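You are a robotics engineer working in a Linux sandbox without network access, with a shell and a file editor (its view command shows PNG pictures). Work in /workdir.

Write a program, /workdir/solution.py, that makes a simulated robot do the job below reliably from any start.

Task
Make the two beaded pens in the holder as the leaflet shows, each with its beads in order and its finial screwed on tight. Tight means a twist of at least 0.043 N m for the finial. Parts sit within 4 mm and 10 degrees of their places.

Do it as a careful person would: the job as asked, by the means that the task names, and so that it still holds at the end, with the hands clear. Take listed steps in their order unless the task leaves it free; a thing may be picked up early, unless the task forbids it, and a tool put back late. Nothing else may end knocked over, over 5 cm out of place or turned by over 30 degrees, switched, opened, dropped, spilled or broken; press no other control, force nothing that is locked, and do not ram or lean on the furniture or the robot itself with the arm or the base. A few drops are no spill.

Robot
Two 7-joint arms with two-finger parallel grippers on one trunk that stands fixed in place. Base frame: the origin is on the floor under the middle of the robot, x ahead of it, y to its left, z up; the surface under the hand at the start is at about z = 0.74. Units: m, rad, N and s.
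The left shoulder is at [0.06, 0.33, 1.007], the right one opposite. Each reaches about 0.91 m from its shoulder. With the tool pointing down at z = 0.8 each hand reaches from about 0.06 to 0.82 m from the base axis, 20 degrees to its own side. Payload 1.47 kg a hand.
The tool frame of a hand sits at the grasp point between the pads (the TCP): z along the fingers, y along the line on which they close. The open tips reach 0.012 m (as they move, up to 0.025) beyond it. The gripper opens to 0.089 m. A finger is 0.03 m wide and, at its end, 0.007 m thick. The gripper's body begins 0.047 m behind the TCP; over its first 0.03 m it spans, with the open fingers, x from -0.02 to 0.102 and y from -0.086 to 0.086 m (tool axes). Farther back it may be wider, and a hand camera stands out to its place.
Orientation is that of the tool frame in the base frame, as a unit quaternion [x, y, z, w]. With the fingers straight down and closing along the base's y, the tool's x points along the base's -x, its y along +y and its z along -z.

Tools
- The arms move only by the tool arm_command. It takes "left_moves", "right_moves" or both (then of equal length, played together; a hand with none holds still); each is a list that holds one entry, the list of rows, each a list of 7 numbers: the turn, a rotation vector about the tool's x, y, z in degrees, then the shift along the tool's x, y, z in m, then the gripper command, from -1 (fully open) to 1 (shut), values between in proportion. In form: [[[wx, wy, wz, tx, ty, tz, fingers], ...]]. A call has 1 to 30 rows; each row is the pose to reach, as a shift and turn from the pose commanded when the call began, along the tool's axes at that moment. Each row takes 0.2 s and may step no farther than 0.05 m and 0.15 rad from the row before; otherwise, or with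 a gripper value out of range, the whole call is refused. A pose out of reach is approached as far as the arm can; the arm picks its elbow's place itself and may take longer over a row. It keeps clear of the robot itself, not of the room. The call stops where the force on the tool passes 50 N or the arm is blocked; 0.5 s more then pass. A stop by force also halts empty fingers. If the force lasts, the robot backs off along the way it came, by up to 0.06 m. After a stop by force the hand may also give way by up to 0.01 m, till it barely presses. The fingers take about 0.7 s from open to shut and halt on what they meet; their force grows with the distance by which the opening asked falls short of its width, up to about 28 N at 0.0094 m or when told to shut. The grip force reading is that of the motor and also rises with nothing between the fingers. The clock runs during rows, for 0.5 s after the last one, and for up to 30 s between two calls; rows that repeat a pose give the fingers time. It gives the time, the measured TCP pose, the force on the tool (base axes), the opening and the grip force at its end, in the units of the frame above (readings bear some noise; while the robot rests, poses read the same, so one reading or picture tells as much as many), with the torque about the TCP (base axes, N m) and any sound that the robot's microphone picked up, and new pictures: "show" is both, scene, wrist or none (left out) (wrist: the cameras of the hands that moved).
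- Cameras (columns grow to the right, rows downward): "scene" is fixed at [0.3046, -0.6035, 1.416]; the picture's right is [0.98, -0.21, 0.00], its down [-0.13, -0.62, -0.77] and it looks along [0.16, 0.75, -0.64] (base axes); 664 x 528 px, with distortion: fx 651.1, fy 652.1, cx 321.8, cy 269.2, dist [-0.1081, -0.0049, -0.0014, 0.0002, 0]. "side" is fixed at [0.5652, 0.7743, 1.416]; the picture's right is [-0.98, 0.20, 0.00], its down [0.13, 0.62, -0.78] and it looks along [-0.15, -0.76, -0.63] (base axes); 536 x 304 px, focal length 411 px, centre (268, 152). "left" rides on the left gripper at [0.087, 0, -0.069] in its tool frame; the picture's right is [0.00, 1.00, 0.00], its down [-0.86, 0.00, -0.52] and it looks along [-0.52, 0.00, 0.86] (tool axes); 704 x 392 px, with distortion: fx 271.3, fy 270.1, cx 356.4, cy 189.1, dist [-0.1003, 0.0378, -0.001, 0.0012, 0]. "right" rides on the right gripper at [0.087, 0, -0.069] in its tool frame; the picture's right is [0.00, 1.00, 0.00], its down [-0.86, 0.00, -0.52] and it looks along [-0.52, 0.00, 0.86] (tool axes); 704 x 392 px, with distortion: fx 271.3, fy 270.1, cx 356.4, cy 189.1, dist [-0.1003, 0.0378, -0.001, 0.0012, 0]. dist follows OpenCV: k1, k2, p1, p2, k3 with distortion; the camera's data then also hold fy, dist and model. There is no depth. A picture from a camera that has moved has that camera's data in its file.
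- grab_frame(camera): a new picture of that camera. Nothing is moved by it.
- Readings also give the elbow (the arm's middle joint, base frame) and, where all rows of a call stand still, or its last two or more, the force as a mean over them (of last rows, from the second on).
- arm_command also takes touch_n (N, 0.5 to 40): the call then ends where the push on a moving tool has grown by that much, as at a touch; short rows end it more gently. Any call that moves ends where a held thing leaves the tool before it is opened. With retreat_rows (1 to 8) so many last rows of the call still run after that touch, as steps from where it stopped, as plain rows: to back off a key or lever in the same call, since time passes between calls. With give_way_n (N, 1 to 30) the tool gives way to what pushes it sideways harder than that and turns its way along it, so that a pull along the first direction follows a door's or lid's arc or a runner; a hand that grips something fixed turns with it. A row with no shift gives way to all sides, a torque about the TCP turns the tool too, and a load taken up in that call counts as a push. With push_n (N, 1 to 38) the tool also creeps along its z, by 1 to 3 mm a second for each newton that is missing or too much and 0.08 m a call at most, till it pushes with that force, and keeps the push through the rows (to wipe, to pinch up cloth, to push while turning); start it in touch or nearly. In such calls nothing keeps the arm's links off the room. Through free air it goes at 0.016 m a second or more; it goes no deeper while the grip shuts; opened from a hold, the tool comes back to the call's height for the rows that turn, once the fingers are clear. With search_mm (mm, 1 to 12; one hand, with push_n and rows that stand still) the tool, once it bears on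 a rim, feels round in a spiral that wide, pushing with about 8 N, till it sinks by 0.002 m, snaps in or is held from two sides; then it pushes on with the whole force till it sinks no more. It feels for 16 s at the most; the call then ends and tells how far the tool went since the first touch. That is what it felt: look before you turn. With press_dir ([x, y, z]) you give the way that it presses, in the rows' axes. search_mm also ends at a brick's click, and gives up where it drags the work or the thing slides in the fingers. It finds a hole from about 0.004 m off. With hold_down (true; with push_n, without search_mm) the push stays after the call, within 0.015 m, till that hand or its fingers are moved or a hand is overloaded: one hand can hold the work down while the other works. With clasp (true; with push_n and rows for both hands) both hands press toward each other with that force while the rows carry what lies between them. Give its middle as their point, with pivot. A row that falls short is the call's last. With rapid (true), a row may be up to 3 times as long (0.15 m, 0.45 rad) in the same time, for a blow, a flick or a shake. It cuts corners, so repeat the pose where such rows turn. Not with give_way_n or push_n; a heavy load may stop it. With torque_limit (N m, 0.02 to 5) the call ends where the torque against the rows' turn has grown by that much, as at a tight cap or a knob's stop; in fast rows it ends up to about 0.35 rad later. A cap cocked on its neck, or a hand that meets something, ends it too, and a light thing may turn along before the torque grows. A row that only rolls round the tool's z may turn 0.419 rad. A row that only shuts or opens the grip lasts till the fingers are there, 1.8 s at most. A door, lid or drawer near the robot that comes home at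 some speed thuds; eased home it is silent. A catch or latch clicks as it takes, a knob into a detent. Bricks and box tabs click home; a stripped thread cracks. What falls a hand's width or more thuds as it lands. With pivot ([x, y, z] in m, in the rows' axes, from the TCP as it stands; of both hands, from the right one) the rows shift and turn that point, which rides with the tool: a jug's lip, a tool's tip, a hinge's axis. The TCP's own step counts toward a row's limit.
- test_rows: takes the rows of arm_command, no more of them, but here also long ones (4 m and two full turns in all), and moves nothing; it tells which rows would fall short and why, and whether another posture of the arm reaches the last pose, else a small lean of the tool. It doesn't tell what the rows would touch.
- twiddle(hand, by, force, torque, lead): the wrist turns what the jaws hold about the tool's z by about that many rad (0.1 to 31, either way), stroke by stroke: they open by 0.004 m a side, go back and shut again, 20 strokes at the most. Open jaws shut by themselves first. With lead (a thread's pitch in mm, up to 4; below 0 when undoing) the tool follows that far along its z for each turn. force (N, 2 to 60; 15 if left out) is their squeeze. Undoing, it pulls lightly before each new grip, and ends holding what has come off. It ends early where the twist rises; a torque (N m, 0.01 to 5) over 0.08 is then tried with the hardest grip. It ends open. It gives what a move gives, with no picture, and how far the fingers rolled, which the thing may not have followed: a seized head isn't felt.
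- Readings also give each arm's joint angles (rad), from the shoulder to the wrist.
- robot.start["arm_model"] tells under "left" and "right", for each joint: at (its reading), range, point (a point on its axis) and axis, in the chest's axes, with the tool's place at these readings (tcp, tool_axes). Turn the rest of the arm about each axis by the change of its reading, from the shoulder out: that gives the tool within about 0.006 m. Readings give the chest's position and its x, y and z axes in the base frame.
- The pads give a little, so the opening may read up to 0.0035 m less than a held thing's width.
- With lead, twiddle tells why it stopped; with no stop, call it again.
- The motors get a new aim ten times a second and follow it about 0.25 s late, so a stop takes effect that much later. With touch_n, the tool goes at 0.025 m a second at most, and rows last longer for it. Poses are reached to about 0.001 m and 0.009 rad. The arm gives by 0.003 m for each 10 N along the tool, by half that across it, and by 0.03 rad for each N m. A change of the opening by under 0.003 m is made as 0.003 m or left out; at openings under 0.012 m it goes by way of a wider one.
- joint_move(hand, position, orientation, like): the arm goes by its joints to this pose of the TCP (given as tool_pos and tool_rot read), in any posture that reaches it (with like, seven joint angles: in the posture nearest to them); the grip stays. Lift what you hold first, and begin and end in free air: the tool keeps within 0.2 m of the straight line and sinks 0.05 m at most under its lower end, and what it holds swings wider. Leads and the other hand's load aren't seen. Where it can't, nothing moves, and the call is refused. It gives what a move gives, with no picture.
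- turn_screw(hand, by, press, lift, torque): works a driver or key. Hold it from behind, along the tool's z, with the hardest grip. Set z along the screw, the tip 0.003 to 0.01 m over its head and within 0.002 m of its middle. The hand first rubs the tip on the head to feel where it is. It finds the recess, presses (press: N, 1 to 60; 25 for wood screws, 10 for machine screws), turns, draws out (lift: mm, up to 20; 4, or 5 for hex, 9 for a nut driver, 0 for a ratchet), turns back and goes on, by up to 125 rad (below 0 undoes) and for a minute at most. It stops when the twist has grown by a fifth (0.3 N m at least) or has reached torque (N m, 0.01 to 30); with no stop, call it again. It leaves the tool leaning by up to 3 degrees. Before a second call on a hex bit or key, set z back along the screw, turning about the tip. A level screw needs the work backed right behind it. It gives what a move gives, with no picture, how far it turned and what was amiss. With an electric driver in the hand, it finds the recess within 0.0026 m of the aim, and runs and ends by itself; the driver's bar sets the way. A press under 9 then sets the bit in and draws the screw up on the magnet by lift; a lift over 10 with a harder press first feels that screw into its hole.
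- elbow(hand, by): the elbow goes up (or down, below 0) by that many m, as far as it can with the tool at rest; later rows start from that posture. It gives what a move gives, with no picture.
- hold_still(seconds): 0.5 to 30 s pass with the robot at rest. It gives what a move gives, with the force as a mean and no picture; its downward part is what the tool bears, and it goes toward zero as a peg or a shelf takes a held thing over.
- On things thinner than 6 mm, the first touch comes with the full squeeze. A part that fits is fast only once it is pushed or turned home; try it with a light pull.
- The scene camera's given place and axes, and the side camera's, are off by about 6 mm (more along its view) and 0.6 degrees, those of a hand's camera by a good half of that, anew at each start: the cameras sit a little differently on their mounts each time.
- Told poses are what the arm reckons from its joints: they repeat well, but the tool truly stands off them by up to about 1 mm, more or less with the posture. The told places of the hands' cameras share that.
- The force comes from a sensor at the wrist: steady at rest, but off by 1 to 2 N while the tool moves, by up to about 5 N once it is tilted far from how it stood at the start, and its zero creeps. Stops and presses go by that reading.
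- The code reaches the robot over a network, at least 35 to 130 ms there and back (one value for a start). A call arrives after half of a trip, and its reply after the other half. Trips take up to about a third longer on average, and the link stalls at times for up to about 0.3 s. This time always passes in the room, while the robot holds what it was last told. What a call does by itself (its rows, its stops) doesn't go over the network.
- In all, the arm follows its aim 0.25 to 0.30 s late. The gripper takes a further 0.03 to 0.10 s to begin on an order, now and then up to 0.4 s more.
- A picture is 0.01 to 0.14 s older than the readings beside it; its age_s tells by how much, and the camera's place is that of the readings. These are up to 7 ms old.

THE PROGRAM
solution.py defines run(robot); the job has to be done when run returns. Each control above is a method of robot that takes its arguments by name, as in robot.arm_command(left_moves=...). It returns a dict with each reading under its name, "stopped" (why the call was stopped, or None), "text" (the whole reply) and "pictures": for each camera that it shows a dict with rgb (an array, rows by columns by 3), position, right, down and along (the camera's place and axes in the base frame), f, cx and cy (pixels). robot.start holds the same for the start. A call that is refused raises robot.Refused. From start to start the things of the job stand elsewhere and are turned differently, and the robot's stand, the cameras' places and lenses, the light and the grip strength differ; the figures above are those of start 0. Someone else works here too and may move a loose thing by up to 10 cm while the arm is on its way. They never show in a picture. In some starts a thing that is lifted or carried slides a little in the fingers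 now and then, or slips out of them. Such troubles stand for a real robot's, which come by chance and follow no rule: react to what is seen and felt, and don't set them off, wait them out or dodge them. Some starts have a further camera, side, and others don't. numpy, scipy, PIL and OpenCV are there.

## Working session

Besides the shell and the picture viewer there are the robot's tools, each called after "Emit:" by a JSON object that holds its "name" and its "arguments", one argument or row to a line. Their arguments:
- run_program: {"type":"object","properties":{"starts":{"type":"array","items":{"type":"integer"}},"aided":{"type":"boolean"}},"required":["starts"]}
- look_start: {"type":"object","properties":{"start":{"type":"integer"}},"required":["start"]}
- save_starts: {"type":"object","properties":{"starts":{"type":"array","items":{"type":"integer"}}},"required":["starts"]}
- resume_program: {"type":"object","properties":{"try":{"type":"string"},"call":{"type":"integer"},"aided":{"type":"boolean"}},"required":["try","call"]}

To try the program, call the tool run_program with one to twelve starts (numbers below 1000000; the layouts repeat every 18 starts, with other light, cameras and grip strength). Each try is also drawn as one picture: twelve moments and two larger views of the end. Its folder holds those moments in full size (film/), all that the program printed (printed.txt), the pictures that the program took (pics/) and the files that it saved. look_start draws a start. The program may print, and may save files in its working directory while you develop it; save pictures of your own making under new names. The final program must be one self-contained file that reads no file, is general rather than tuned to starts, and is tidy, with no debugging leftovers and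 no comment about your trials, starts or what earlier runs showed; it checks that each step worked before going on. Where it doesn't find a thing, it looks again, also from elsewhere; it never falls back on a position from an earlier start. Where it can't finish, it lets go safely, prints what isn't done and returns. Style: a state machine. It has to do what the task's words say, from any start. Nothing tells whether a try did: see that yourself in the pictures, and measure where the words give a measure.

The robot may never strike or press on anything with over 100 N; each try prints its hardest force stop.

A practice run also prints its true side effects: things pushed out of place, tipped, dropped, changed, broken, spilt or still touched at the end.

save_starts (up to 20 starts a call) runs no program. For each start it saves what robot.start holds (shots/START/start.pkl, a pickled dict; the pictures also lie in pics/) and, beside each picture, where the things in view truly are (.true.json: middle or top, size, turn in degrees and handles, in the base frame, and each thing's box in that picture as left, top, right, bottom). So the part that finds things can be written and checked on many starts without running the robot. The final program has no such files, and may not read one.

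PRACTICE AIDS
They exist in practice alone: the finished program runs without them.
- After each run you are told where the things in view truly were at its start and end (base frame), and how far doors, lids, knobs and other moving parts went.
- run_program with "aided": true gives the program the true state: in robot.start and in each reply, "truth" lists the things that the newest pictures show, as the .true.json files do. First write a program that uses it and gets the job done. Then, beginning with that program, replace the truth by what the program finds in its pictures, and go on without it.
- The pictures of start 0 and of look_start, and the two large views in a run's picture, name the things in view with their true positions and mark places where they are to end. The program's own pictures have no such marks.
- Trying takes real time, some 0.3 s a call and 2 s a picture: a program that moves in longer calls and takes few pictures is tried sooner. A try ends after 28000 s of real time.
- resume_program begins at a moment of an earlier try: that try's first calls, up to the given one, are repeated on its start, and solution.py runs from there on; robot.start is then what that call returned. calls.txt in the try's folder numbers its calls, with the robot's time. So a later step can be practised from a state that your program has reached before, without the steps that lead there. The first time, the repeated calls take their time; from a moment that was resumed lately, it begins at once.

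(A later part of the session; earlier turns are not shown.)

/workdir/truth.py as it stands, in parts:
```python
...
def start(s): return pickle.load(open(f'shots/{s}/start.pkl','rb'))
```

```bash
cd /workdir; cat > lib0.py <<'E'
import math, pickle
import numpy as np, cv2
from scipy.spatial.transform import Rotation as Rot

CAM_T = np.array([0.087, 0, -0.069])
def unit(v):
    v=np.asarray(v,float); return v/np.linalg.norm(v)
def rz(a): return Rot.from_rotvec([0,0,a]).as_matrix()
def ry(a): return Rot.from_rotvec([0,a,0]).as_matrix()
def rx(a): return Rot.from_rotvec([a,0,0]).as_matrix()
DOWN=np.diag([-1.,1,-1])
def ori(yaw=0,pitch=0):
    """yaw deg about base z, pitch deg about tool y (positive: fingers swing toward camera side)"""
    return rz(math.radians(yaw))@DOWN@ry(math.radians(pitch))
class Bot:
    def __init__(s,robot):
        s.r=robot; s.last=robot.start; s.grip={'left':-1,'right':-1}; s.n=0; s.log=[]
    def pose(s,h):
        return np.array(s.last[h+'_tool_pos'],float),Rot.from_quat(s.last[h+'_tool_rot']).as_matrix()
    def call(s,name,**k):
        r=getattr(s.r,name)(**k)
        if 'left_tool_pos' in r: s.last=r
        return r
    def rows(s,h,p,R,grip=None,step=0.04,turn=0.13,hold=0):
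        p0,R0=s.pose(h)
        g=s.grip[h] if grip is None else grip
        d=R0.T@(np.asarray(p)-p0); w=Rot.from_matrix(R0.T@R).as_rotvec()
        n=max(1,math.ceil(np.linalg.norm(d)/step),math.ceil(np.linalg.norm(w)/turn))
        rows=[[*map(float,np.degrees(w)*(i+1)/n),*map(float,d*(i+1)/n),float(g)] for i in range(n)]
        return rows+[rows[-1]]*hold
    def move(s,h,p,R,grip=None,step=0.04,turn=0.13,hold=0,**k):
        while True:
            rows=s.rows(h,p,R,grip,step,turn,hold)
            r=s.call('arm_command',**{h+'_moves':[rows[:30]]},**k)
            if grip is not None: s.grip[h]=grip
            if r['stopped']: print('stopped',r['stopped'])
            if len(rows)<=30 or r['stopped']: return r
    def snap(s,cam,tag=''):
        r=s.r.grab_frame(camera=cam)
        pic=r['pictures'][cam]
        s.log.append(dict(tag=tag,cam=cam,pic=pic,last={k:v for k,v in s.last.items() if k!='pictures'},truth=r.get('truth')))
        return pic
    def save(s): pickle.dump(s.log,open('log.pkl','wb'))
def width_cmd(w): return 1-2*w/0.089
E
cat > e1.py <<'E'
def run(robot):
    b=Bot(robot)
    T={t['name']:t for t in robot.start['truth']}
    print(robot.start['truth'])
    h='right'
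    def view(target,yaw,pitch,dist,tag,via=True):
        R=ori(yaw,pitch)
        al=R@np.array([-0.52,0,0.86])
        p=np.array(target)-al*dist-R@CAM_T
        r=b.move(h,p,R,hold=1)
        print(tag,np.round(p,4),r[h+'_tool_pos'],r[h+'_tool_rot'],r['clock'])
        b.snap(h,tag)
    b.move('left',[0.3,0.45,1.05],ori())
    r=robot.grab_frame(camera='right'); print(r.keys()); print(r['text'])
    # leaflet
    view([0.77,0.06,0.88],0,-30,0.22,'leaf1')
    view([0.77,0.16,0.88],0,-30,0.25,'leaf2')
    view([0.75,0.06,0.82],0,-30,0.17,'leaf3')
    b.move(h,[0.5,0.05,0.95],ori())
    view([0.535,0.05,0.80],0,0,0.15,'holder')
    view([0.535,0.05,0.80],0,30,0.15,'holder2')
    b.move(h,[0.5,-0.1,0.9],ori())
    view([0.533,-0.096,0.745],0,0,0.135,'pen')
    view([0.533,-0.096,0.745],0,30,0.13,'pen2')
    b.move(h,[0.6,-0.05,0.85],ori())
    view([0.63,-0.033,0.745],0,0,0.135,'fin')
    view([0.63,-0.033,0.745],0,30,0.13,'fin2')
    b.move(h,[0.45,-0.05,0.88],ori())
    view([0.40,0.03,0.745],0,0,0.135,'beads')
    view([0.40,0.03,0.745],0,30,0.13,'beads2')
    b.save()
E
cat lib0.py e1.py > solution.py
```

```text
(no output)
```

Emit:
{"name": "run_program", "arguments": {
  "starts": [0],
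  "aided": true
}}

```text
start 0: the program ran to its end; ended at 28 s after 28 calls; force stops 0; side effects: none; picture: runs/002_start0/film.png
truly, at the start (base frame, m): pink pen barrel middle [0.42, 0.194, 0.745], turned -129.0 degrees; red round bead middle [0.463, 0.089, 0.747], turned 17.0 degrees; white disc bead middle [0.617, -0.054, 0.744], turned 9.0 degrees; orange hexagon bead middle [0.476, 0.327, 0.747], turned -93.0 degrees; pink disc bead middle [0.424, -0.124, 0.744], turned 143.0 degrees; yellow cube bead middle [0.696, -0.148, 0.747], turned 20.0 degrees; teal pen barrel middle [0.533, -0.096, 0.745], turned 65.0 degrees; green cube bead middle [0.427, 0.01, 0.747], turned 23.0 degrees; black disc bead middle [0.62, -0.012, 0.744], turned 34.0 degrees; blue round bead middle [0.546, 0.196, 0.747], turned 90.0 degrees; teal disc bead middle [0.361, 0.082, 0.744], turned -134.0 degrees; purple hexagon bead middle [0.377, 0.036, 0.747], turned -165.0 degrees; finial middle [0.5, 0.188, 0.748], turned 13.0 degrees; finial middle [0.658, -0.033, 0.748], turned -125.0 degrees; leaflet middle [0.802, 0.167, 0.873], turned -85.0 degrees
truly, at the end (base frame, m): pink pen barrel middle [0.42, 0.194, 0.745], turned -129.0 degrees; red round bead middle [0.463, 0.089, 0.747], turned 17.0 degrees; white disc bead middle [0.617, -0.054, 0.744], turned 9.0 degrees; orange hexagon bead middle [0.476, 0.327, 0.747], turned -93.0 degrees; pink disc bead middle [0.424, -0.124, 0.744], turned 143.0 degrees; yellow cube bead middle [0.696, -0.148, 0.747], turned 20.0 degrees; teal pen barrel middle [0.533, -0.096, 0.745], turned 65.0 degrees; green cube bead middle [0.427, 0.01, 0.747], turned 23.0 degrees; black disc bead middle [0.62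, -0.012, 0.744], turned 34.0 degrees; blue round bead middle [0.546, 0.196, 0.747], turned 90.0 degrees; teal disc bead middle [0.361, 0.082, 0.744], turned -134.0 degrees; purple hexagon bead middle [0.377, 0.036, 0.747], turned -165.0 degrees; finial middle [0.5, 0.188, 0.748], turned 13.0 degrees; finial middle [0.658, -0.033, 0.748], turned -125.0 degrees; leaflet middle [0.802, 0.167, 0.873], turned -85.0 degrees
 0, 'foot_top_z': [0.74, 0.748]}, {'name': 'yellow cube bead', 'centre': [0.696, -0.148, 0.747], 'size': [0.02, 0.02, 0.014], 'yaw': 20.0, 'tilt': 0, 'foot_top_z': [0.74, 0.754]}, {'name': 'teal pen barrel', 'centre': [0.533, -0.096, 0.745], 'size': [0.011, 0.011, 0.147], 'yaw': 65.0, 'tilt': 90, 'foot_top_z': [0.74, 0.751]}, {'name': 'green cube bead', 'centre': [0.427, 0.01, 0.747], 'size': [0.02, 0.02, 0.014], 'yaw': 23.0, 'tilt': 0, 'foot_top_z': [0.74, 0.754]}, {'name': 'black disc bead', 'centre': [0.62, -0.012, 0.744], 'size': [0.018, 0.019, 0.008], 'yaw': 34.0, 'tilt': 0, 'foot_top_z': [0.74, 0.748]}, {'name': 'blue round bead', 'centre': [0.546, 0.196, 0.747], 'size': [0.015, 0.016, 0.014], 'yaw': 90.0, 'tilt': 0, 'foot_top_z': [0.74, 0.754]}, {'name': 'teal disc bead', 'centre': [0.361, 0.082, 0.744], 'size': [0.018, 0.019, 0.008], 'yaw': -134.0, 'tilt': 0, 'foot_top_z': [0.74, 0.748]}, {'name': 'purple hexagon bead', 'centre': [0.377, 0.036, 0.747], 'size': [0.016, 0.019, 0.015], 'yaw': -165.0, 'tilt': 0, 'foot_top_z': [0.74, 0.755]}, {'name': 'finial', 'centre': [0.5, 0.188, 0.748], 'size': [0.013, 0.013, 0.015], 'yaw': 13.0, 'tilt': 0, 'foot_top_z': [0.74, 0.755]}, {'name': 'finial', 'centre': [0.658, -0.033, 0.748], 'size': [0.013, 0.013, 0.015], 'yaw': -125.0, 'tilt': 0, 'foot_top_z': [0.74, 0.755]}, {'name': 'leaflet', 'centre': [0.802, 0.167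, 0.873], 'size': [0.42, 0.193, 0.265], 'yaw': -85.0, 'tilt': 0, 'foot_top_z': [0.74, 1.005]}]
dict_keys(['stopped', 'text', 'taken', 'truth', 'pictures'])
taken
leaf1 [0.6862 0.06   0.9704] [0.686, 0.061, 0.9704] [0.001, 0.966, -0.001, 0.258] 4.0
leaf2 [0.6598 0.16   0.9849] [0.6597, 0.1594, 0.9847] [0.0, 0.965, -0.001, 0.26] 5.7
leaf3 [0.7102 0.06   0.8862] [0.7105, 0.0596, 0.8861] [0.0, 0.966, 0.002, 0.257] 7.5
holder [0.544 0.05  0.86 ] [0.5438, 0.0508, 0.8596] [-0.001, 1.0, 0.0, -0.003] 10.8
holder2 [0.5728 0.05   0.8475] [0.5671, 0.0503, 0.8505] [0.0, 0.98, 0.001, -0.2] 12.3
pen [ 0.5498 -0.096   0.7921] [0.5499, -0.0955, 0.7912] [0.001, 1.0, -0.002, 0.0] 15.8
pen2 [ 0.5712 -0.096   0.7724] [0.5712, -0.0963, 0.7731] [0.001, 0.966, 0.002, -0.258] 17.7
fin [ 0.6468 -0.033   0.7921] [0.6465, -0.0333, 0.7918] [0.003, 1.0, 0.001, -0.001] 20.7
fin2 [ 0.6682 -0.033   0.7724] [0.658, -0.0326, 0.7828] [0.0, 0.992, 0.003, -0.124] 22.0
beads [0.4168 0.03   0.7921] [0.4171, 0.0296, 0.7926] [0.003, 1.0, 0.001, -0.001] 25.9
beads2 [0.4382 0.03   0.7724] [0.4379, 0.0299, 0.773] [0.0, 0.966, -0.001, -0.257] 27.8
```

```bash
cd /workdir; ls runs/002_start0 runs/002_start0/pics; cat runs/002_start0/calls.txt | cut -c1-200; python3 -c "
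import pickle,cv2,numpy as np
L=pickle.load(open('runs/002_start0/log.pkl','rb'))
for l in L:
    print(l['tag'],l['last']['right_joint angles'],l['last']['right_elbow'],l['last']['right_ft_force'])
    cv2.imwrite('tmp/'+l['tag']+'.png',l['pic']['rgb'][:,:,::-1])
print(L[4]['last']['text'])
ims=[cv2.resize(cv2.imread(f'tmp/{t}.png')[::-1,::-1],None,fx=2,fy=2,interpolation=cv2.INTER_CUBIC) for t in ['leaf1','leaf3']]
cv2.imwrite('tmp/a.png',np.vstack(ims))
ims=[cv2.imread(f'tmp/{t}.png') for t in ['holder','holder2','pen','pen2','fin','fin2','beads','beads2']]
cv2.imwrite('tmp/b.png',np.vstack([np.hstack(ims[i:i+2]) for i in range(0,8,2)]))
"
```

```text
runs/002_start0:
calls.txt
film
film.png
log.pkl
pics
printed.txt
solution.py

runs/002_start0/pics:
000_left.json
000_left.png
000_right.json
000_right.png
000_scene.json
000_scene.png
000_side.json
000_side.png
002_right.json
002_right.png
004_right.json
004_right.png
007_right.json
007_right.png
009_right.json
009_right.png
013_right.json
013_right.png
015_right.json
015_right.png
019_right.json
019_right.png
021_right.json
021_right.png
024_right.json
024_right.png
027_right.json
027_right.png
030_right.json
030_right.png
033_right.json
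033_right.png
1 1.6 s arm_command
2 1.7 s grab_frame
3 4.0 s arm_command
4 4.3 s grab_frame
5 5.7 s arm_command
6 5.7 s grab_frame
7 7.5 s arm_command
8 7.6 s grab_frame
9 9.4 s arm_command
10 10.8 s arm_command
11 10.9 s grab_frame
12 12.3 s arm_command
13 12.4 s grab_frame
14 14.4 s arm_command
15 15.8 s arm_command
16 15.9 s grab_frame
17 17.7 s arm_command
18 17.8 s grab_frame
19 19.4 s arm_command
20 20.7 s arm_command
21 20.8 s grab_frame
22 22.0 s arm_command
23 22.1 s grab_frame
24 24.3 s arm_command
25 25.9 s arm_command
26 26.0 s grab_frame
27 27.8 s arm_command
28 27.8 s grab_frame
leaf1 [0.586, 0.656, 0.063, 1.271, -0.464, 0.834, -2.262] [0.242, -0.2051, 1.2069] [0.0, 0.2, 0.3]
leaf2 [0.747, 0.895, 0.068, 0.826, -0.476, 1.077, -2.206] [0.2491, -0.1501, 1.1488] [0.1, 0.1, 0.3]
leaf3 [0.578, 0.815, 0.026, 1.246, -0.476, 0.691, -2.241] [0.2681, -0.1929, 1.1701] [0.2, 0.1, 0.4]
holder [0.496, 0.607, 0.218, 1.524, -0.141, 1.03, -2.393] [0.2389, -0.2202, 1.218] [0.0, -0.1, -0.2]
holder2 [0.511, 1.274, 0.251, 0.36, -0.007, 1.85, -2.515] [0.3112, -0.1739, 1.0439] [-0.4, -0.4, -0.5]
pen [0.253, 0.49, 0.209, 1.932, -0.15, 0.737, -2.59] [0.2349, -0.2739, 1.2411] [-0.1, -0.2, -0.1]
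pen2 [0.204, 0.997, 0.257, 1.112, -0.016, 1.534, -2.735] [0.3251, -0.2618, 1.123] [-0.4, -0.6, -0.2]
fin [0.339, 0.85, 0.188, 1.312, -0.166, 0.995, -2.583] [0.2969, -0.2361, 1.161] [-0.2, -0.1, -0.2]
fin2 [0.374, 1.319, 0.215, 0.454, -0.096, 1.597, -2.684] [0.3318, -0.2119, 1.0299] [-0.1, -0.5, -0.5]
beads [0.48, 0.4, 0.316, 2.089, -0.188, 0.679, -2.215] [0.1941, -0.242, 1.2579] [0.0, -0.4, -0.1]
beads2 [0.33, 0.792, 0.396, 1.538, 0.038, 1.271, -2.485] [0.283, -0.2321, 1.1779] [-0.5, -0.8, -0.1]
clock: 12.3
left_tool_pos: [0.3, 0.4496, 1.0503]
left_tool_rot: [0.0, 1.0, 0.0, 0.001]
left_ft_force: [-0.2, 0.1, -0.1]
left_wrist_torque: [-0.02, -0.02, 0.0]
left_grip_width: 0.0888
left_finger_force: 0.0
left_joint angles: [0.733, -1.107, -0.67, 2.365, -0.599, 1.742, -2.866]
left_elbow: [-0.099, 0.517, 1.1749]
right_tool_pos: [0.5671, 0.0503, 0.8505]
right_tool_rot: [0.0, 0.98, 0.001, -0.2]
right_ft_force: [-0.4, -0.4, -0.5]
right_wrist_torque: [0.05, -0.03, -0.03]
right_grip_width: 0.0888
right_finger_force: 0.1
right_joint angles: [0.511, 1.274, 0.251, 0.36, -0.007, 1.85, -2.515]
right_elbow: [0.3112, -0.1739, 1.0439]
right hand out of reach, approached as far as the arm can: row 4 (row 4: the arm is stretched; short by 0.007 m and 0.122 rad)
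right joints allow a turn about the tool's z of: [5.585, -0.524]
chest position: [-0.0, -0.0001, 1.0071]
chest axes: [[1.0, -0.0001, 0.0], [0.0001, 1.0, 0.0], [0.0, 0.0, 1.0]]
```

View /workdir/tmp/a.png

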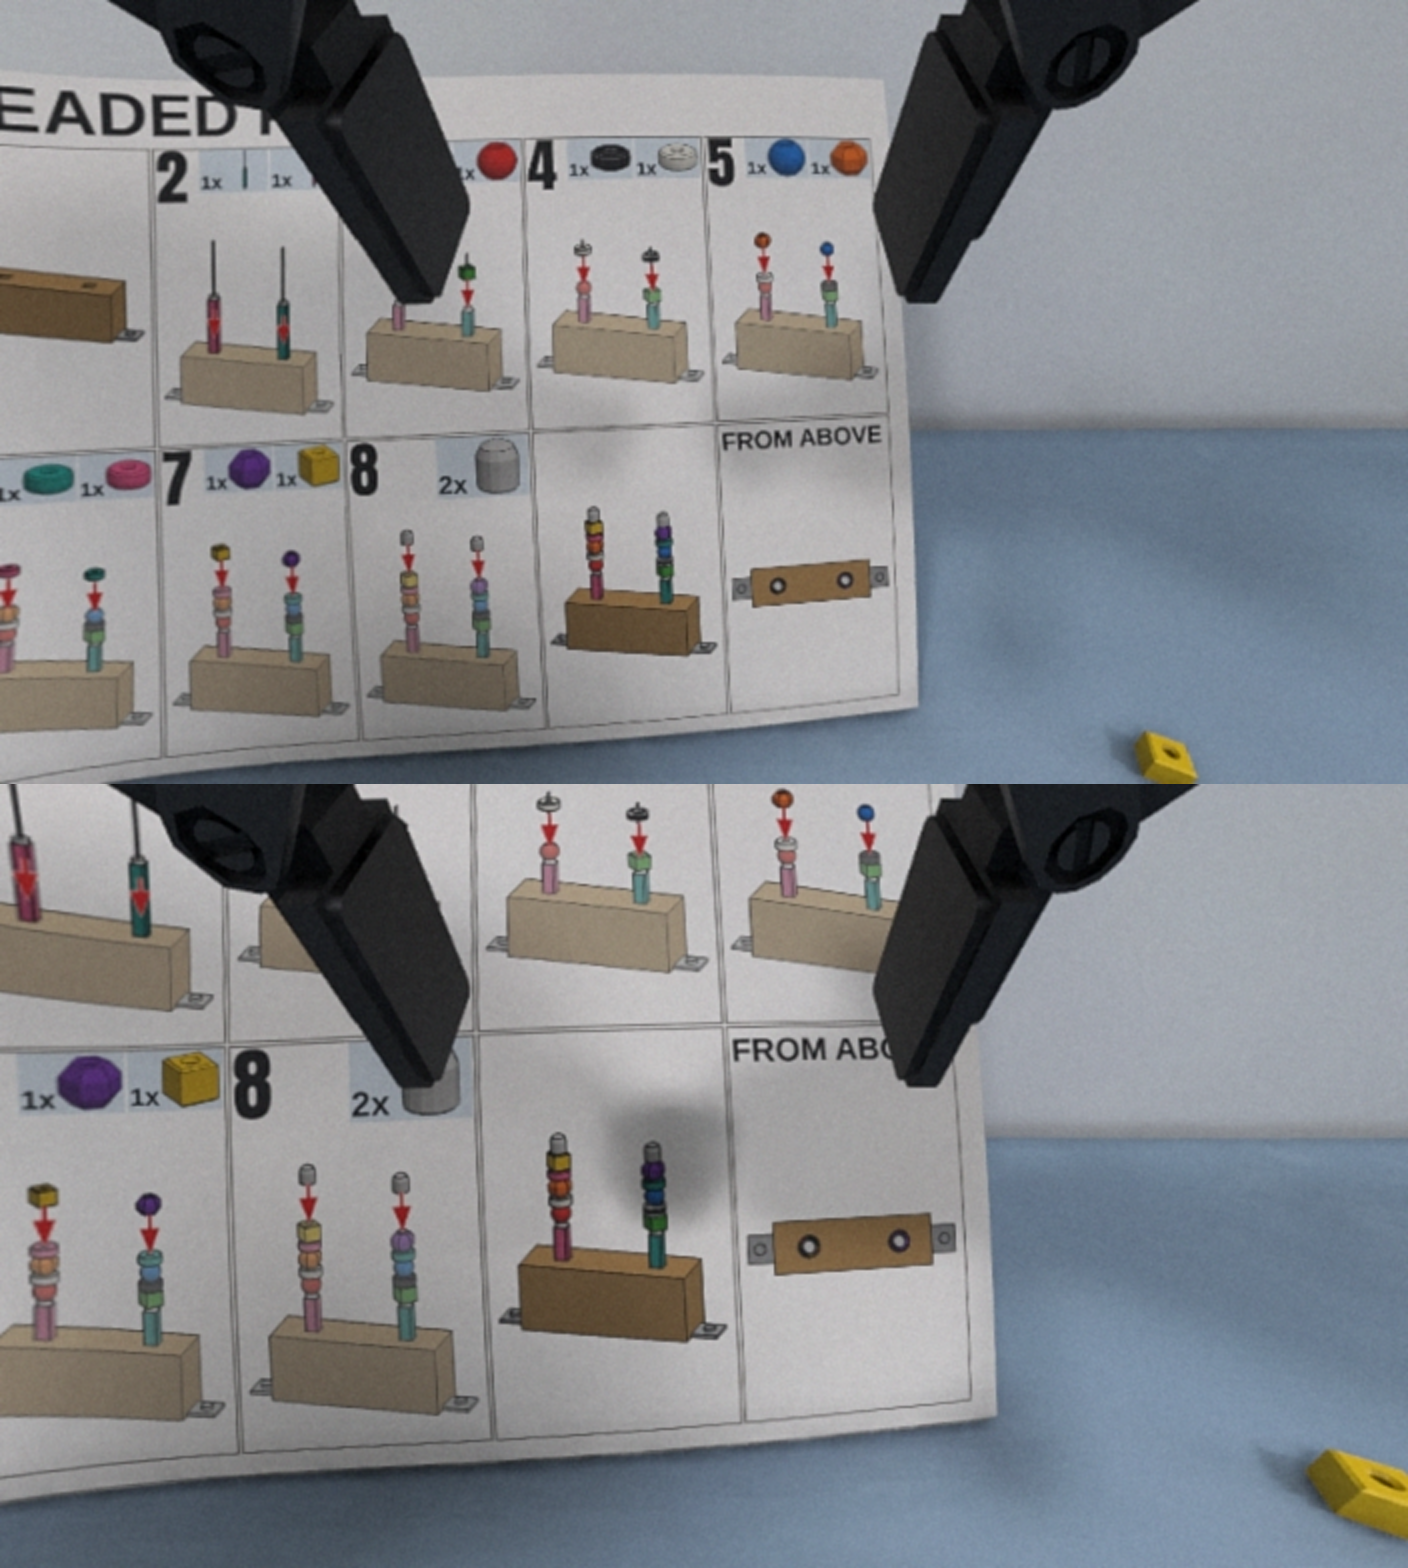

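View /workdir/tmp/b.png

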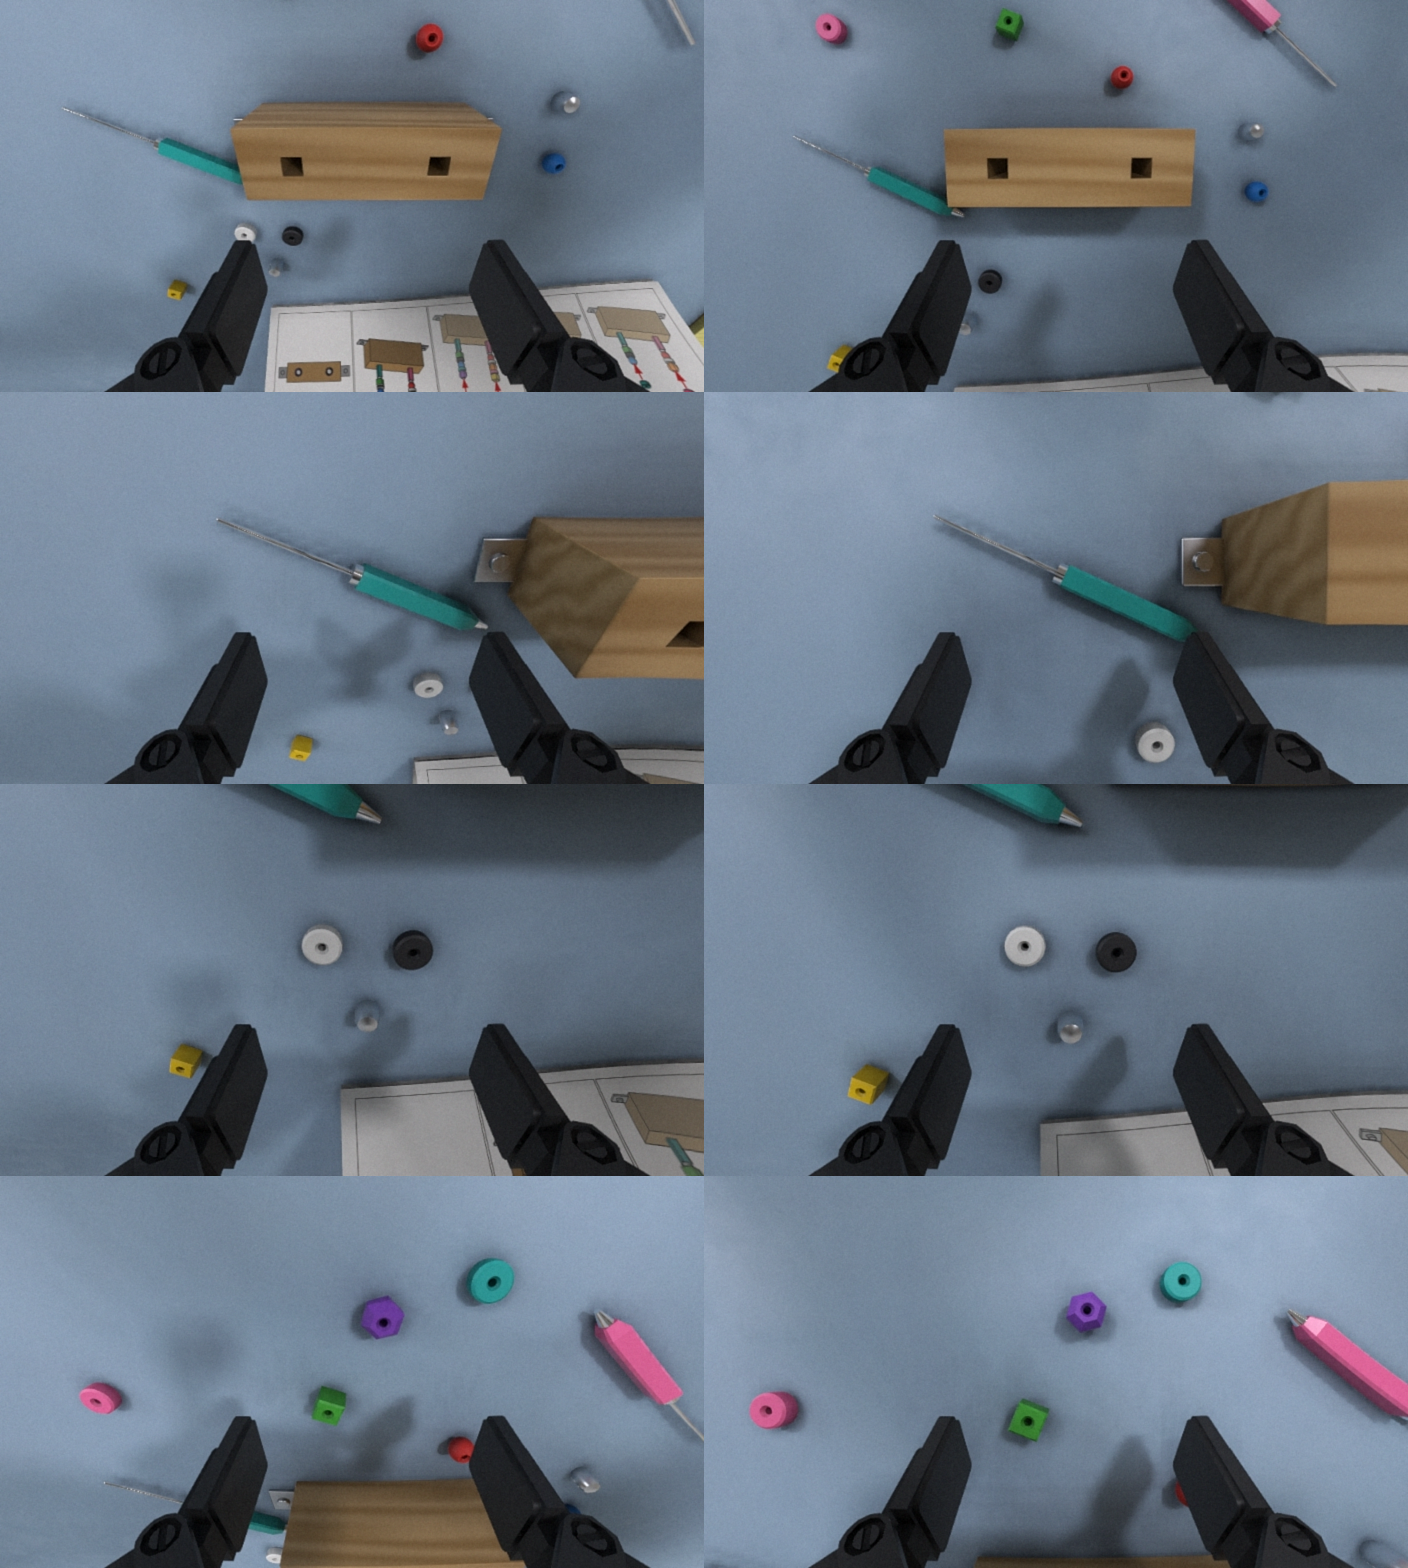

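```bash
cd /workdir; python3 -c "
import cv2,numpy as np
def c(t,x,y,w=60,h=60,k=6): 
    im=cv2.imread(f'tmp/{t}.png')[y-h//2:y+h//2,x-w//2:x+w//2]
    return cv2.resize(im,None,fx=k,fy=k,interpolation=cv2.INTER_CUBIC)
r1=np.hstack([c('fin2',320,162),c('fin2',412,168),c('fin2',366,244),c('fin',366,234)])
r2=np.hstack([c('beads2',382,136),c('beads2',478,106),c('beads2',324,244),c('holder',429,38)])
r3=np.hstack([c('pen2',280,150,120),c('pen2',370,185),c('fin2',360,32)])
cv2.imwrite('tmp/a.png',np.vstack([r1,r2,r3]))
"
```

```text
(no output)
```

View /workdir/tmp/a.png

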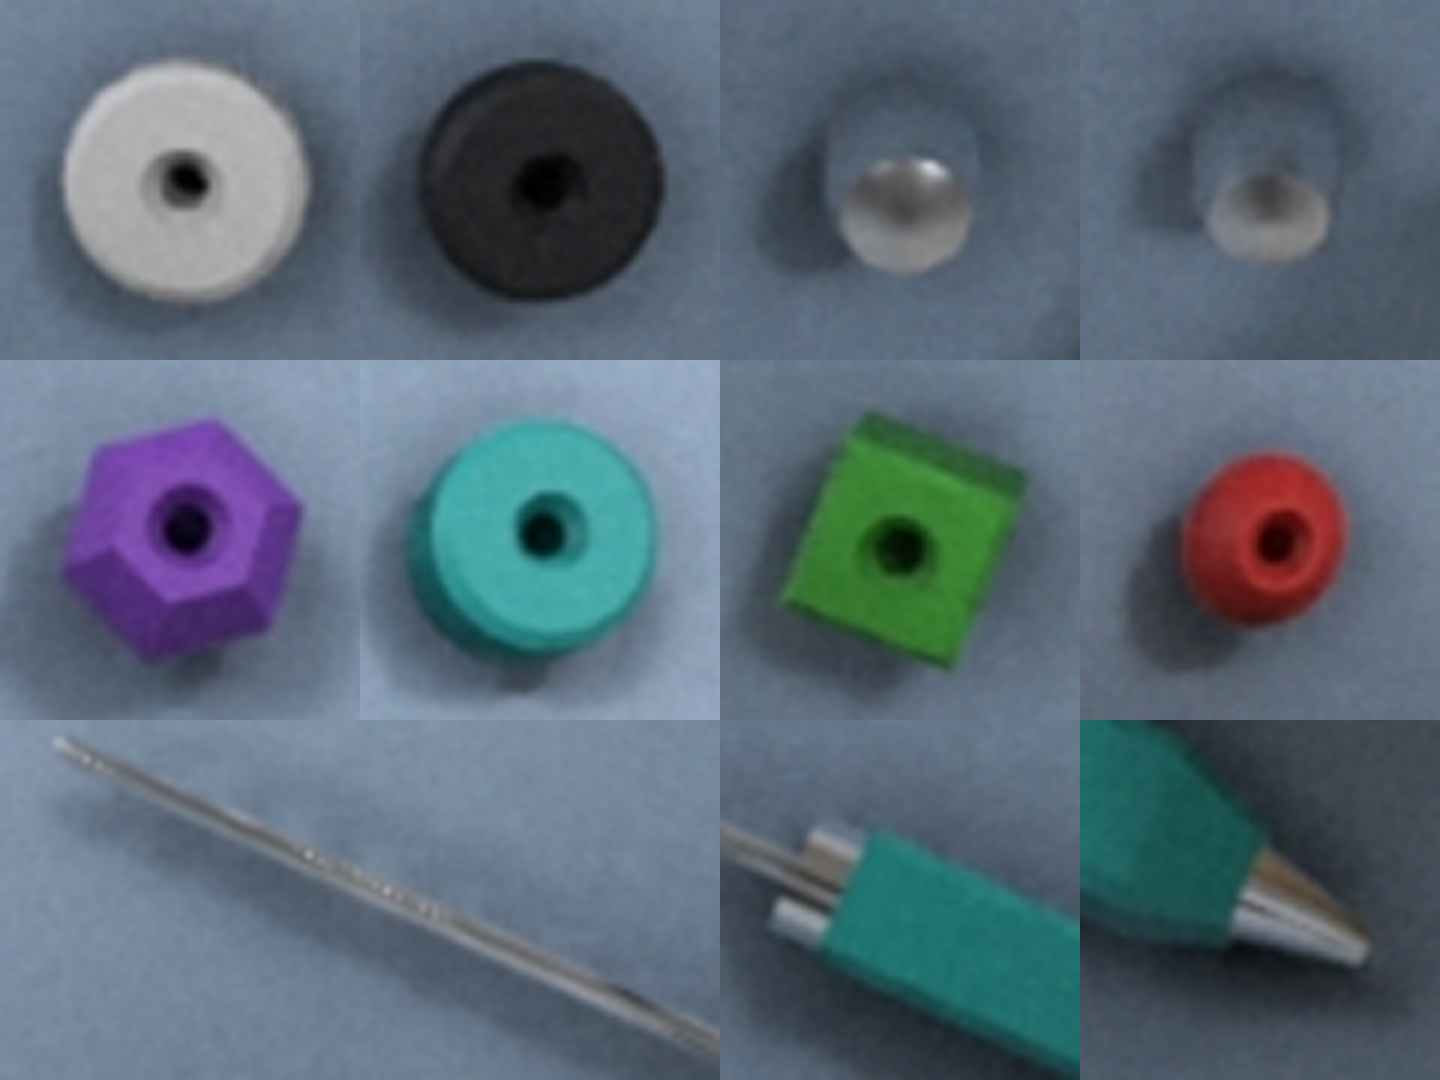

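```bash
cd /workdir; cat > e2.py <<'E'
def run(robot):
    b=Bot(robot)
    H=np.array([0.535,0.05,0.80])
    def err(h,p,R):
        p0,R0=b.pose(h)
        return np.round((p0-p)*1000,2),np.round(Rot.from_matrix(R0@R.T).as_rotvec()*1000,1)
    def turn(h,p,y0,y1):
        n=int(abs(y1-y0)//100)+1
        for k in range(1,n+1): r=b.move(h,p,ori(y0+(y1-y0)*k/n))
        return r
    for h,o,py in (('right','left',0.45),('left','right',-0.45)):
        b.move(o,[0.3,py,1.05],b.pose(o)[1])
        p=H+[0,0,0.08]
        b.move(h,p+[0,0,0.1],ori())
        y=0
        for z,yaws in ((0.06,(0,-90,-180,-270)),(0.16,(-270,-180,-90,0))):
            for yy in yaws:
                p=H+[0,0,z]
                r=turn(h,p,y,yy); y=yy
                print(h,z,yy,r['clock'],err(h,p,ori(y)),r[h+'_joint angles'])
                b.snap(h,f'cal{h}{z}_{yy}')
        if h=='right':
            for d in ([0.02,0,0],[-0.005,0,0],[0,0.003,0],[0,0,-0.05],[0.001,0,0],[0,-0.001,0]):
                p=p+d
                for k in range(4):
                    r=b.move(h,p,ori(y))
                    print(d,k,r['clock'],err(h,p,ori(y)))
                r=b.call('hold_still',seconds=1); print('  hold',err(h,p,ori(y)),r['right_ft_force'],r['right_wrist_torque'])
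            for w in (0.06,0.03,0.015,0.0):
                r=b.move(h,p,ori(y),grip=width_cmd(w)); print(w,r['clock'],r['right_grip_width'],r['right_finger_force']); b.snap(h,f'w{w}')
            b.move(h,p,ori(y),grip=-1)
            print(robot.test_rows(right_moves=[[[0,0,0,-0.5,0,0,-1]]]))
            print(robot.test_rows(right_moves=[[[0,0,0,-0.05,0,0,-1]]]))
        b.move(h,p+[0,0,0.05],ori(y))
    b.save()
E
cat lib0.py e2.py > solution.py
```

```text
(no output)
```

Emit:
{"name": "run_program", "arguments": {
  "starts": [0]
}}

```text
start 0: the program ran to its end; ended at 95 s after 79 calls; force stops 0; side effects: none; picture: runs/003_start0/film.png
truly, at the start (base frame, m): pink pen barrel middle [0.42, 0.194, 0.745], turned -129.0 degrees; red round bead middle [0.463, 0.089, 0.747], turned 17.0 degrees; white disc bead middle [0.617, -0.054, 0.744], turned 9.0 degrees; orange hexagon bead middle [0.476, 0.327, 0.747], turned -93.0 degrees; pink disc bead middle [0.424, -0.124, 0.744], turned 143.0 degrees; yellow cube bead middle [0.696, -0.148, 0.747], turned 20.0 degrees; teal pen barrel middle [0.533, -0.096, 0.745], turned 65.0 degrees; green cube bead middle [0.427, 0.01, 0.747], turned 23.0 degrees; black disc bead middle [0.62, -0.012, 0.744], turned 34.0 degrees; blue round bead middle [0.546, 0.196, 0.747], turned 90.0 degrees; teal disc bead middle [0.361, 0.082, 0.744], turned -134.0 degrees; purple hexagon bead middle [0.377, 0.036, 0.747], turned -165.0 degrees; finial middle [0.5, 0.188, 0.748], turned 13.0 degrees; finial middle [0.658, -0.033, 0.748], turned -125.0 degrees; leaflet middle [0.802, 0.167, 0.873], turned -85.0 degrees
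truly, at the end (base frame, m): pink pen barrel middle [0.42, 0.194, 0.745], turned -129.0 degrees; red round bead middle [0.463, 0.089, 0.747], turned 17.0 degrees; white disc bead middle [0.617, -0.054, 0.744], turned 9.0 degrees; orange hexagon bead middle [0.476, 0.327, 0.747], turned -93.0 degrees; pink disc bead middle [0.424, -0.124, 0.744], turned 143.0 degrees; yellow cube bead middle [0.696, -0.148, 0.747], turned 20.0 degrees; teal pen barrel middle [0.533, -0.096, 0.745], turned 65.0 degrees; green cube bead middle [0.427, 0.01, 0.747], turned 23.0 degrees; black disc bead middle [0.62, -0.012, 0.744], turned 34.0 degrees; blue round bead middle [0.546, 0.196, 0.747], turned 90.0 degrees; teal disc bead middle [0.361, 0.082, 0.744], turned -134.0 degrees; purple hexagon bead middle [0.377, 0.036, 0.747], turned -165.0 degrees; finial middle [0.5, 0.188, 0.748], turned 13.0 degrees; finial middle [0.658, -0.033, 0.748], turned -125.0 degrees; leaflet middle [0.802, 0.167, 0.873], turned -85.0 degrees
 44.1 (array([ 0.1, -0. ,  0. ]), array([0., 2., 0.]))
[0, 0, -0.05] 3 45.0 (array([ 0. , -0.1, -0.1]), array([-4., -6.,  0.]))
  hold (array([ 0., -0.,  0.]), array([-2., -6.,  0.])) [-0.1, 0.1, 0.0] [-0.01, -0.02, 0.0]
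[0.001, 0, 0] 0 47.3 (array([-0.3,  0.4,  0.3]), array([8., 0., 0.]))
[0.001, 0, 0] 1 48.1 (array([-0.3,  0.7, -0.9]), array([0., 2., 0.]))
[0.001, 0, 0] 2 48.9 (array([ 0.6, -0.4,  0.1]), array([0., 2., 0.]))
[0.001, 0, 0] 3 49.7 (array([-0.5, -0.5, -0.2]), array([-4., -6.,  0.]))
  hold (array([-0.5, -0.4,  0. ]), array([-2., -6.,  0.])) [-0.2, 0.0, -0.1] [-0.01, -0.03, 0.0]
[0, -0.001, 0] 0 52.1 (array([0.3, 0.1, 0.2]), array([0., 2., 0.]))
[0, -0.001, 0] 1 52.9 (array([ 0.1, -0.2,  0.2]), array([0., 2., 0.]))
[0, -0.001, 0] 2 53.7 (array([ 0.1, -0.2,  0.2]), array([0., 2., 0.]))
[0, -0.001, 0] 3 54.7 (array([-0.7,  0.3, -0.7]), array([-4., -6.,  0.]))
  hold (array([-0.6,  0.3, -0.6]), array([-2., -6.,  0.])) [-0.2, -0.1, 0.1] [0.02, -0.02, 0.0]
0.06 57.6 0.0601 0.0
0.03 59.0 0.03 0.0
0.015 59.9 0.0148 0.0
0.0 60.8 0.0 23.3
{'stopped': None, 'text': 'right hand would fall short: row 1 (row 1: the arm is stretched; short by 0.397 m and 0.0 rad; no clear posture reaches the last pose from here)', 'right hand would fall short': 'row 1 (row 1: the arm is stretched; short by 0.397 m and 0.0 rad; no clear posture reaches the last pose from here)', 'pictures': {}}
{'stopped': None, 'text': 'every row is in reach', 'every row is in reach': '', 'pictures': {}}
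left 0.06 0 71.3 (array([-0.7,  0.6,  0.4]), array([-2.,  2.,  2.])) [1.19, 0.503, -0.754, 1.841, 0.417, 0.963, -2.887]
left 0.06 -90 75.2 (array([-1.5, -0.2, -0.8]), array([  1.4,  -1.4, 369.8])) [-0.478, 1.555, 1.806, 1.754, -1.513, 1.799, -3.058]
left 0.06 -180 76.8 (array([-0.6, -0.6,  0.1]), array([   0. ,   -2.4, 1940.6])) [-0.476, 1.553, 1.806, 1.749, -1.511, 1.801, -3.06]
left 0.06 -270 82.1 (array([-0.3,  0.6, -0.8]), array([ 4.2, -1.4, -0. ])) [-0.489, 1.504, 1.768, 1.751, -1.471, 1.756, -0.293]
left 0.16 -270 83.4 (array([-0.3,  0.2,  0.9]), array([-2.8,  2.8, -2.8])) [-0.429, 1.367, 1.906, 1.607, -1.34, 1.887, -0.323]
left 0.16 -180 86.7 (array([ 0.4,  0.6, -0.6]), array([ 2., -4.,  4.])) [-0.457, 1.274, 1.824, 1.614, -1.258, 1.799, 1.234]
left 0.16 -90 89.9 (array([ 0.3, -0.8,  0.3]), array([-1.4, -1.4, -2.8])) [-0.487, 1.136, 1.714, 1.621, -1.127, 1.676, 2.759]
left 0.16 0 94.1 (array([0.3, 2.2, 0.2]), array([-6.,  8.,  0.])) [1.56, 1.014, -1.616, 1.63, 1.016, 1.587, 3.056]
```

```bash
cd /workdir; cat runs/003*/printed.txt | cut -c1-600
```

```text
right 0.06 0 5.8 (array([0.2, 0.3, 0.3]), array([0., 2., 2.])) [0.527, 0.578, 0.187, 1.566, -0.119, 1.011, -2.396]
right 0.06 -90 9.1 (array([-0.3,  0.7, -0. ]), array([ 0. , -2.8, -5.7])) [0.752, 0.569, -0.094, 1.573, 0.058, 1.0, -0.925]
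right 0.06 -180 12.5 (array([-0.1,  0.1, -0.2]), array([-0.,  2., -2.])) [0.969, 0.602, -0.372, 1.564, 0.244, 1.025, 0.529]
right 0.06 -270 15.8 (array([ 0.4, -0.5, -0.3]), array([ 1.4, -1.4,  2.8])) [1.196, 0.681, -0.682, 1.555, 0.469, 1.072, 1.965]
right 0.16 -270 17.1 (array([ 0.2, -1.2, -0.3]), array([ 0. , -2.8,  2.8])) [1.187, 0.581, -0.716, 1.405, 0.384, 1.293, 2.019]
right 0.16 -180 20.4 (array([-0.7,  2. ,  0.3]), array([ 0.,  0., -4.])) [1.011, 0.525, -0.452, 1.4, 0.232, 1.269, 0.546]
right 0.16 -90 23.6 (array([-0.1, -0.6,  0.5]), array([-0. ,  2.8,  2.8])) [0.833, 0.492, -0.211, 1.407, 0.106, 1.253, -0.962]
right 0.16 0 26.9 (array([0.5, 0.1, 0.1]), array([ 2., -2., -4.])) [0.621, 0.483, 0.072, 1.41, -0.035, 1.246, -2.443]
[0.02, 0, 0] 0 28.0 (array([-0.4, -0.5, -0.7]), array([-6.,  0.,  4.]))
[0.02, 0, 0] 1 28.8 (array([0. , 1.1, 0.3]), array([ 2., -2.,  4.]))
[0.02, 0, 0] 2 29.6 (array([0. , 0. , 0.3]), array([ 2., -2., -6.]))
[0.02, 0, 0] 3 30.4 (array([-0.1, -0.2, -0.5]), array([0., 4., 0.]))
  hold (array([-0.2, -0.2, -0.6]), array([-2.,  4.,  0.])) [-0.1, -0.3, 0.1] [0.06, -0.01, 0.0]
[-0.005, 0, 0] 0 32.8 (array([ 0.6, -0.4,  0.3]), array([-2.,  2.,  0.]))
[-0.005, 0, 0] 1 33.6 (array([-0.3, -0.1,  0.4]), array([-2.,  4.,  0.]))
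[-0.005, 0, 0] 2 34.4 (array([-0.2,  0.6, -0.3]), array([ 6., -8.,  0.]))
[-0.005, 0, 0] 3 35.2 (array([ 0.8, -0.4, -0.5]), array([0., 2., 0.]))
  hold (array([ 0.6, -0.4, -0.4]), array([0., 2., 0.])) [0.0, -0.1, 0.0] [0.01, 0.01, -0.01]
[0, 0.003, 0] 0 37.5 (array([-0.3,  0.3, -0. ]), array([-2.,  4.,  0.]))
[0, 0.003, 0] 1 38.3 (array([-0.3,  0.2,  0.3]), array([0., 2., 0.]))
[0, 0.003, 0] 2 39.1 (array([ 0.5, -0.2,  0.2]), array([-2., -6.,  0.]))
[0, 0.003, 0] 3 40.0 (array([-0.1,  0.2,  0.4]), array([0., 2., 0.]))
  hold (array([-0.1,  0.2,  0.4]), array([0., 2., 0.])) [-0.1, -0.1, 0.1] [0.01, -0.01, 0.0]
[0, 0, -0.05] 0 42.5 (array([ 0.1, -0.8, -0.3]), array([0., 2., 0.]))
[0, 0, -0.05] 1 43.4 (array([0.2, 0.1, 0.1]), array([0., 2., 0.]))
[0, 0, -0.05] 2 44.1 (array([ 0.1, -0. ,  0. ]), array([0., 2., 0.]))
[0, 0, -0.05] 3 45.0 (array([ 0. , -0.1, -0.1]), array([-4., -6.,  0.]))
  hold (array([ 0., -0.,  0.]), array([-2., -6.,  0.])) [-0.1, 0.1, 0.0] [-0.01, -0.02, 0.0]
[0.001, 0, 0] 0 47.3 (array([-0.3,  0.4,  0.3]), array([8., 0., 0.]))
[0.001, 0, 0] 1 48.1 (array([-0.3,  0.7, -0.9]), array([0., 2., 0.]))
[0.001, 0, 0] 2 48.9 (array([ 0.6, -0.4,  0.1]), array([0., 2., 0.]))
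[0.001, 0, 0] 3 49.7 (array([-0.5, -0.5, -0.2]), array([-4., -6.,  0.]))
  hold (array([-0.5, -0.4,  0. ]), array([-2., -6.,  0.])) [-0.2, 0.0, -0.1] [-0.01, -0.03, 0.0]
[0, -0.001, 0] 0 52.1 (array([0.3, 0.1, 0.2]), array([0., 2., 0.]))
[0, -0.001, 0] 1 52.9 (array([ 0.1, -0.2,  0.2]), array([0., 2., 0.]))
[0, -0.001, 0] 2 53.7 (array([ 0.1, -0.2,  0.2]), array([0., 2., 0.]))
[0, -0.001, 0] 3 54.7 (array([-0.7,  0.3, -0.7]), array([-4., -6.,  0.]))
  hold (array([-0.6,  0.3, -0.6]), array([-2., -6.,  0.])) [-0.2, -0.1, 0.1] [0.02, -0.02, 0.0]
0.06 57.6 0.0601 0.0
0.03 59.0 0.03 0.0
0.015 59.9 0.0148 0.0
0.0 60.8 0.0 23.3
{'stopped': None, 'text': 'right hand would fall short: row 1 (row 1: the arm is stretched; short by 0.397 m and 0.0 rad; no clear posture reaches the last pose from here)', 'right hand would fall short': 'row 1 (row 1: the arm is stretched; short by 0.397 m and 0.0 rad; no clear posture reaches the last pose from here)', 'pictures': {}}
{'stopped': None, 'text': 'every row is in reach', 'every row is in reach': '', 'pictures': {}}
left 0.06 0 71.3 (array([-0.7,  0.6,  0.4]), array([-2.,  2.,  2.])) [1.19, 0.503, -0.754, 1.841, 0.417, 0.963, -2.887]
left 0.06 -90 75.2 (array([-1.5, -0.2, -0.8]), array([  1.4,  -1.4, 369.8])) [-0.478, 1.555, 1.806, 1.754, -1.513, 1.799, -3.058]
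left 0.06 -180 76.8 (array([-0.6, -0.6,  0.1]), array([   0. ,   -2.4, 1940.6])) [-0.476, 1.553, 1.806, 1.749, -1.511, 1.801, -3.06]
left 0.06 -270 82.1 (array([-0.3,  0.6, -0.8]), array([ 4.2, -1.4, -0. ])) [-0.489, 1.504, 1.768, 1.751, -1.471, 1.756, -0.293]
left 0.16 -270 83.4 (array([-0.3,  0.2,  0.9]), array([-2.8,  2.8, -2.8])) [-0.429, 1.367, 1.906, 1.607, -1.34, 1.887, -0.323]
left 0.16 -180 86.7 (array([ 0.4,  0.6, -0.6]), array([ 2., -4.,  4.])) [-0.457, 1.274, 1.824, 1.614, -1.258, 1.799, 1.234]
left 0.16 -90 89.9 (array([ 0.3, -0.8,  0.3]), array([-1.4, -1.4, -2.8])) [-0.487, 1.136, 1.714, 1.621, -1.127, 1.676, 2.759]
left 0.16 0 94.1 (array([0.3, 2.2, 0.2]), array([-6.,  8.,  0.])) [1.56, 1.014, -1.616, 1.63, 1.016, 1.587, 3.056]
```

```bash
cd /workdir; cat > e3.py <<'E'
def run(robot):
    b=Bot(robot)
    h='right'
    b.move('left',[0.3,0.45,1.05],ori())
    b.move(h,[0.5,-0.1,0.9],ori())
    rec=[]
    acc=np.zeros(3)
    def go(d,n=1,hold=0,**k):
        nonlocal acc
        d=np.array(d)*1e-3
        rows=[[0,0,0,*map(float,DOWN@d*(i+1)/n),-1] for i in range(n)]
        r=b.call('arm_command',right_moves=[rows+[rows[-1]]*hold],**k)
        acc=acc+d
        rec.append((d*1e3,n,hold,np.round((np.array(r['right_tool_pos'])-acc-[0.5,-0.1,0.9])*1e3,1),r['right_tool_rot'],r['right_joint angles'],r['right_ft_force']))
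    for k in range(3): go([0,0,0])
    for k in range(12): go([0,0,-1])
    for k in range(4): go([0,0,-5],5)
    for k in range(6): go([0,0,1])
    for k in range(3): go([0,0,0],hold=5)
    for k in range(8): go([0.25,0,0])
    for k in range(8): go([-0.25,0,0])
    for k in range(8): go([0,0.25,0])
    for k in range(4): go([0,0,-3],6,hold=3)
    for k in range(4): go([0,0,-3],6,touch_n=3)
    for k in range(2): go([0,0,-3],6,give_way_n=3)
    for k in range(2): go([0,0,0],2,push_n=2)
    with open('rec.txt','w') as f:
        for x in rec: print(*x,file=f)
E
cat lib0.py e3.py > solution.py
```

```text
(no output)
```

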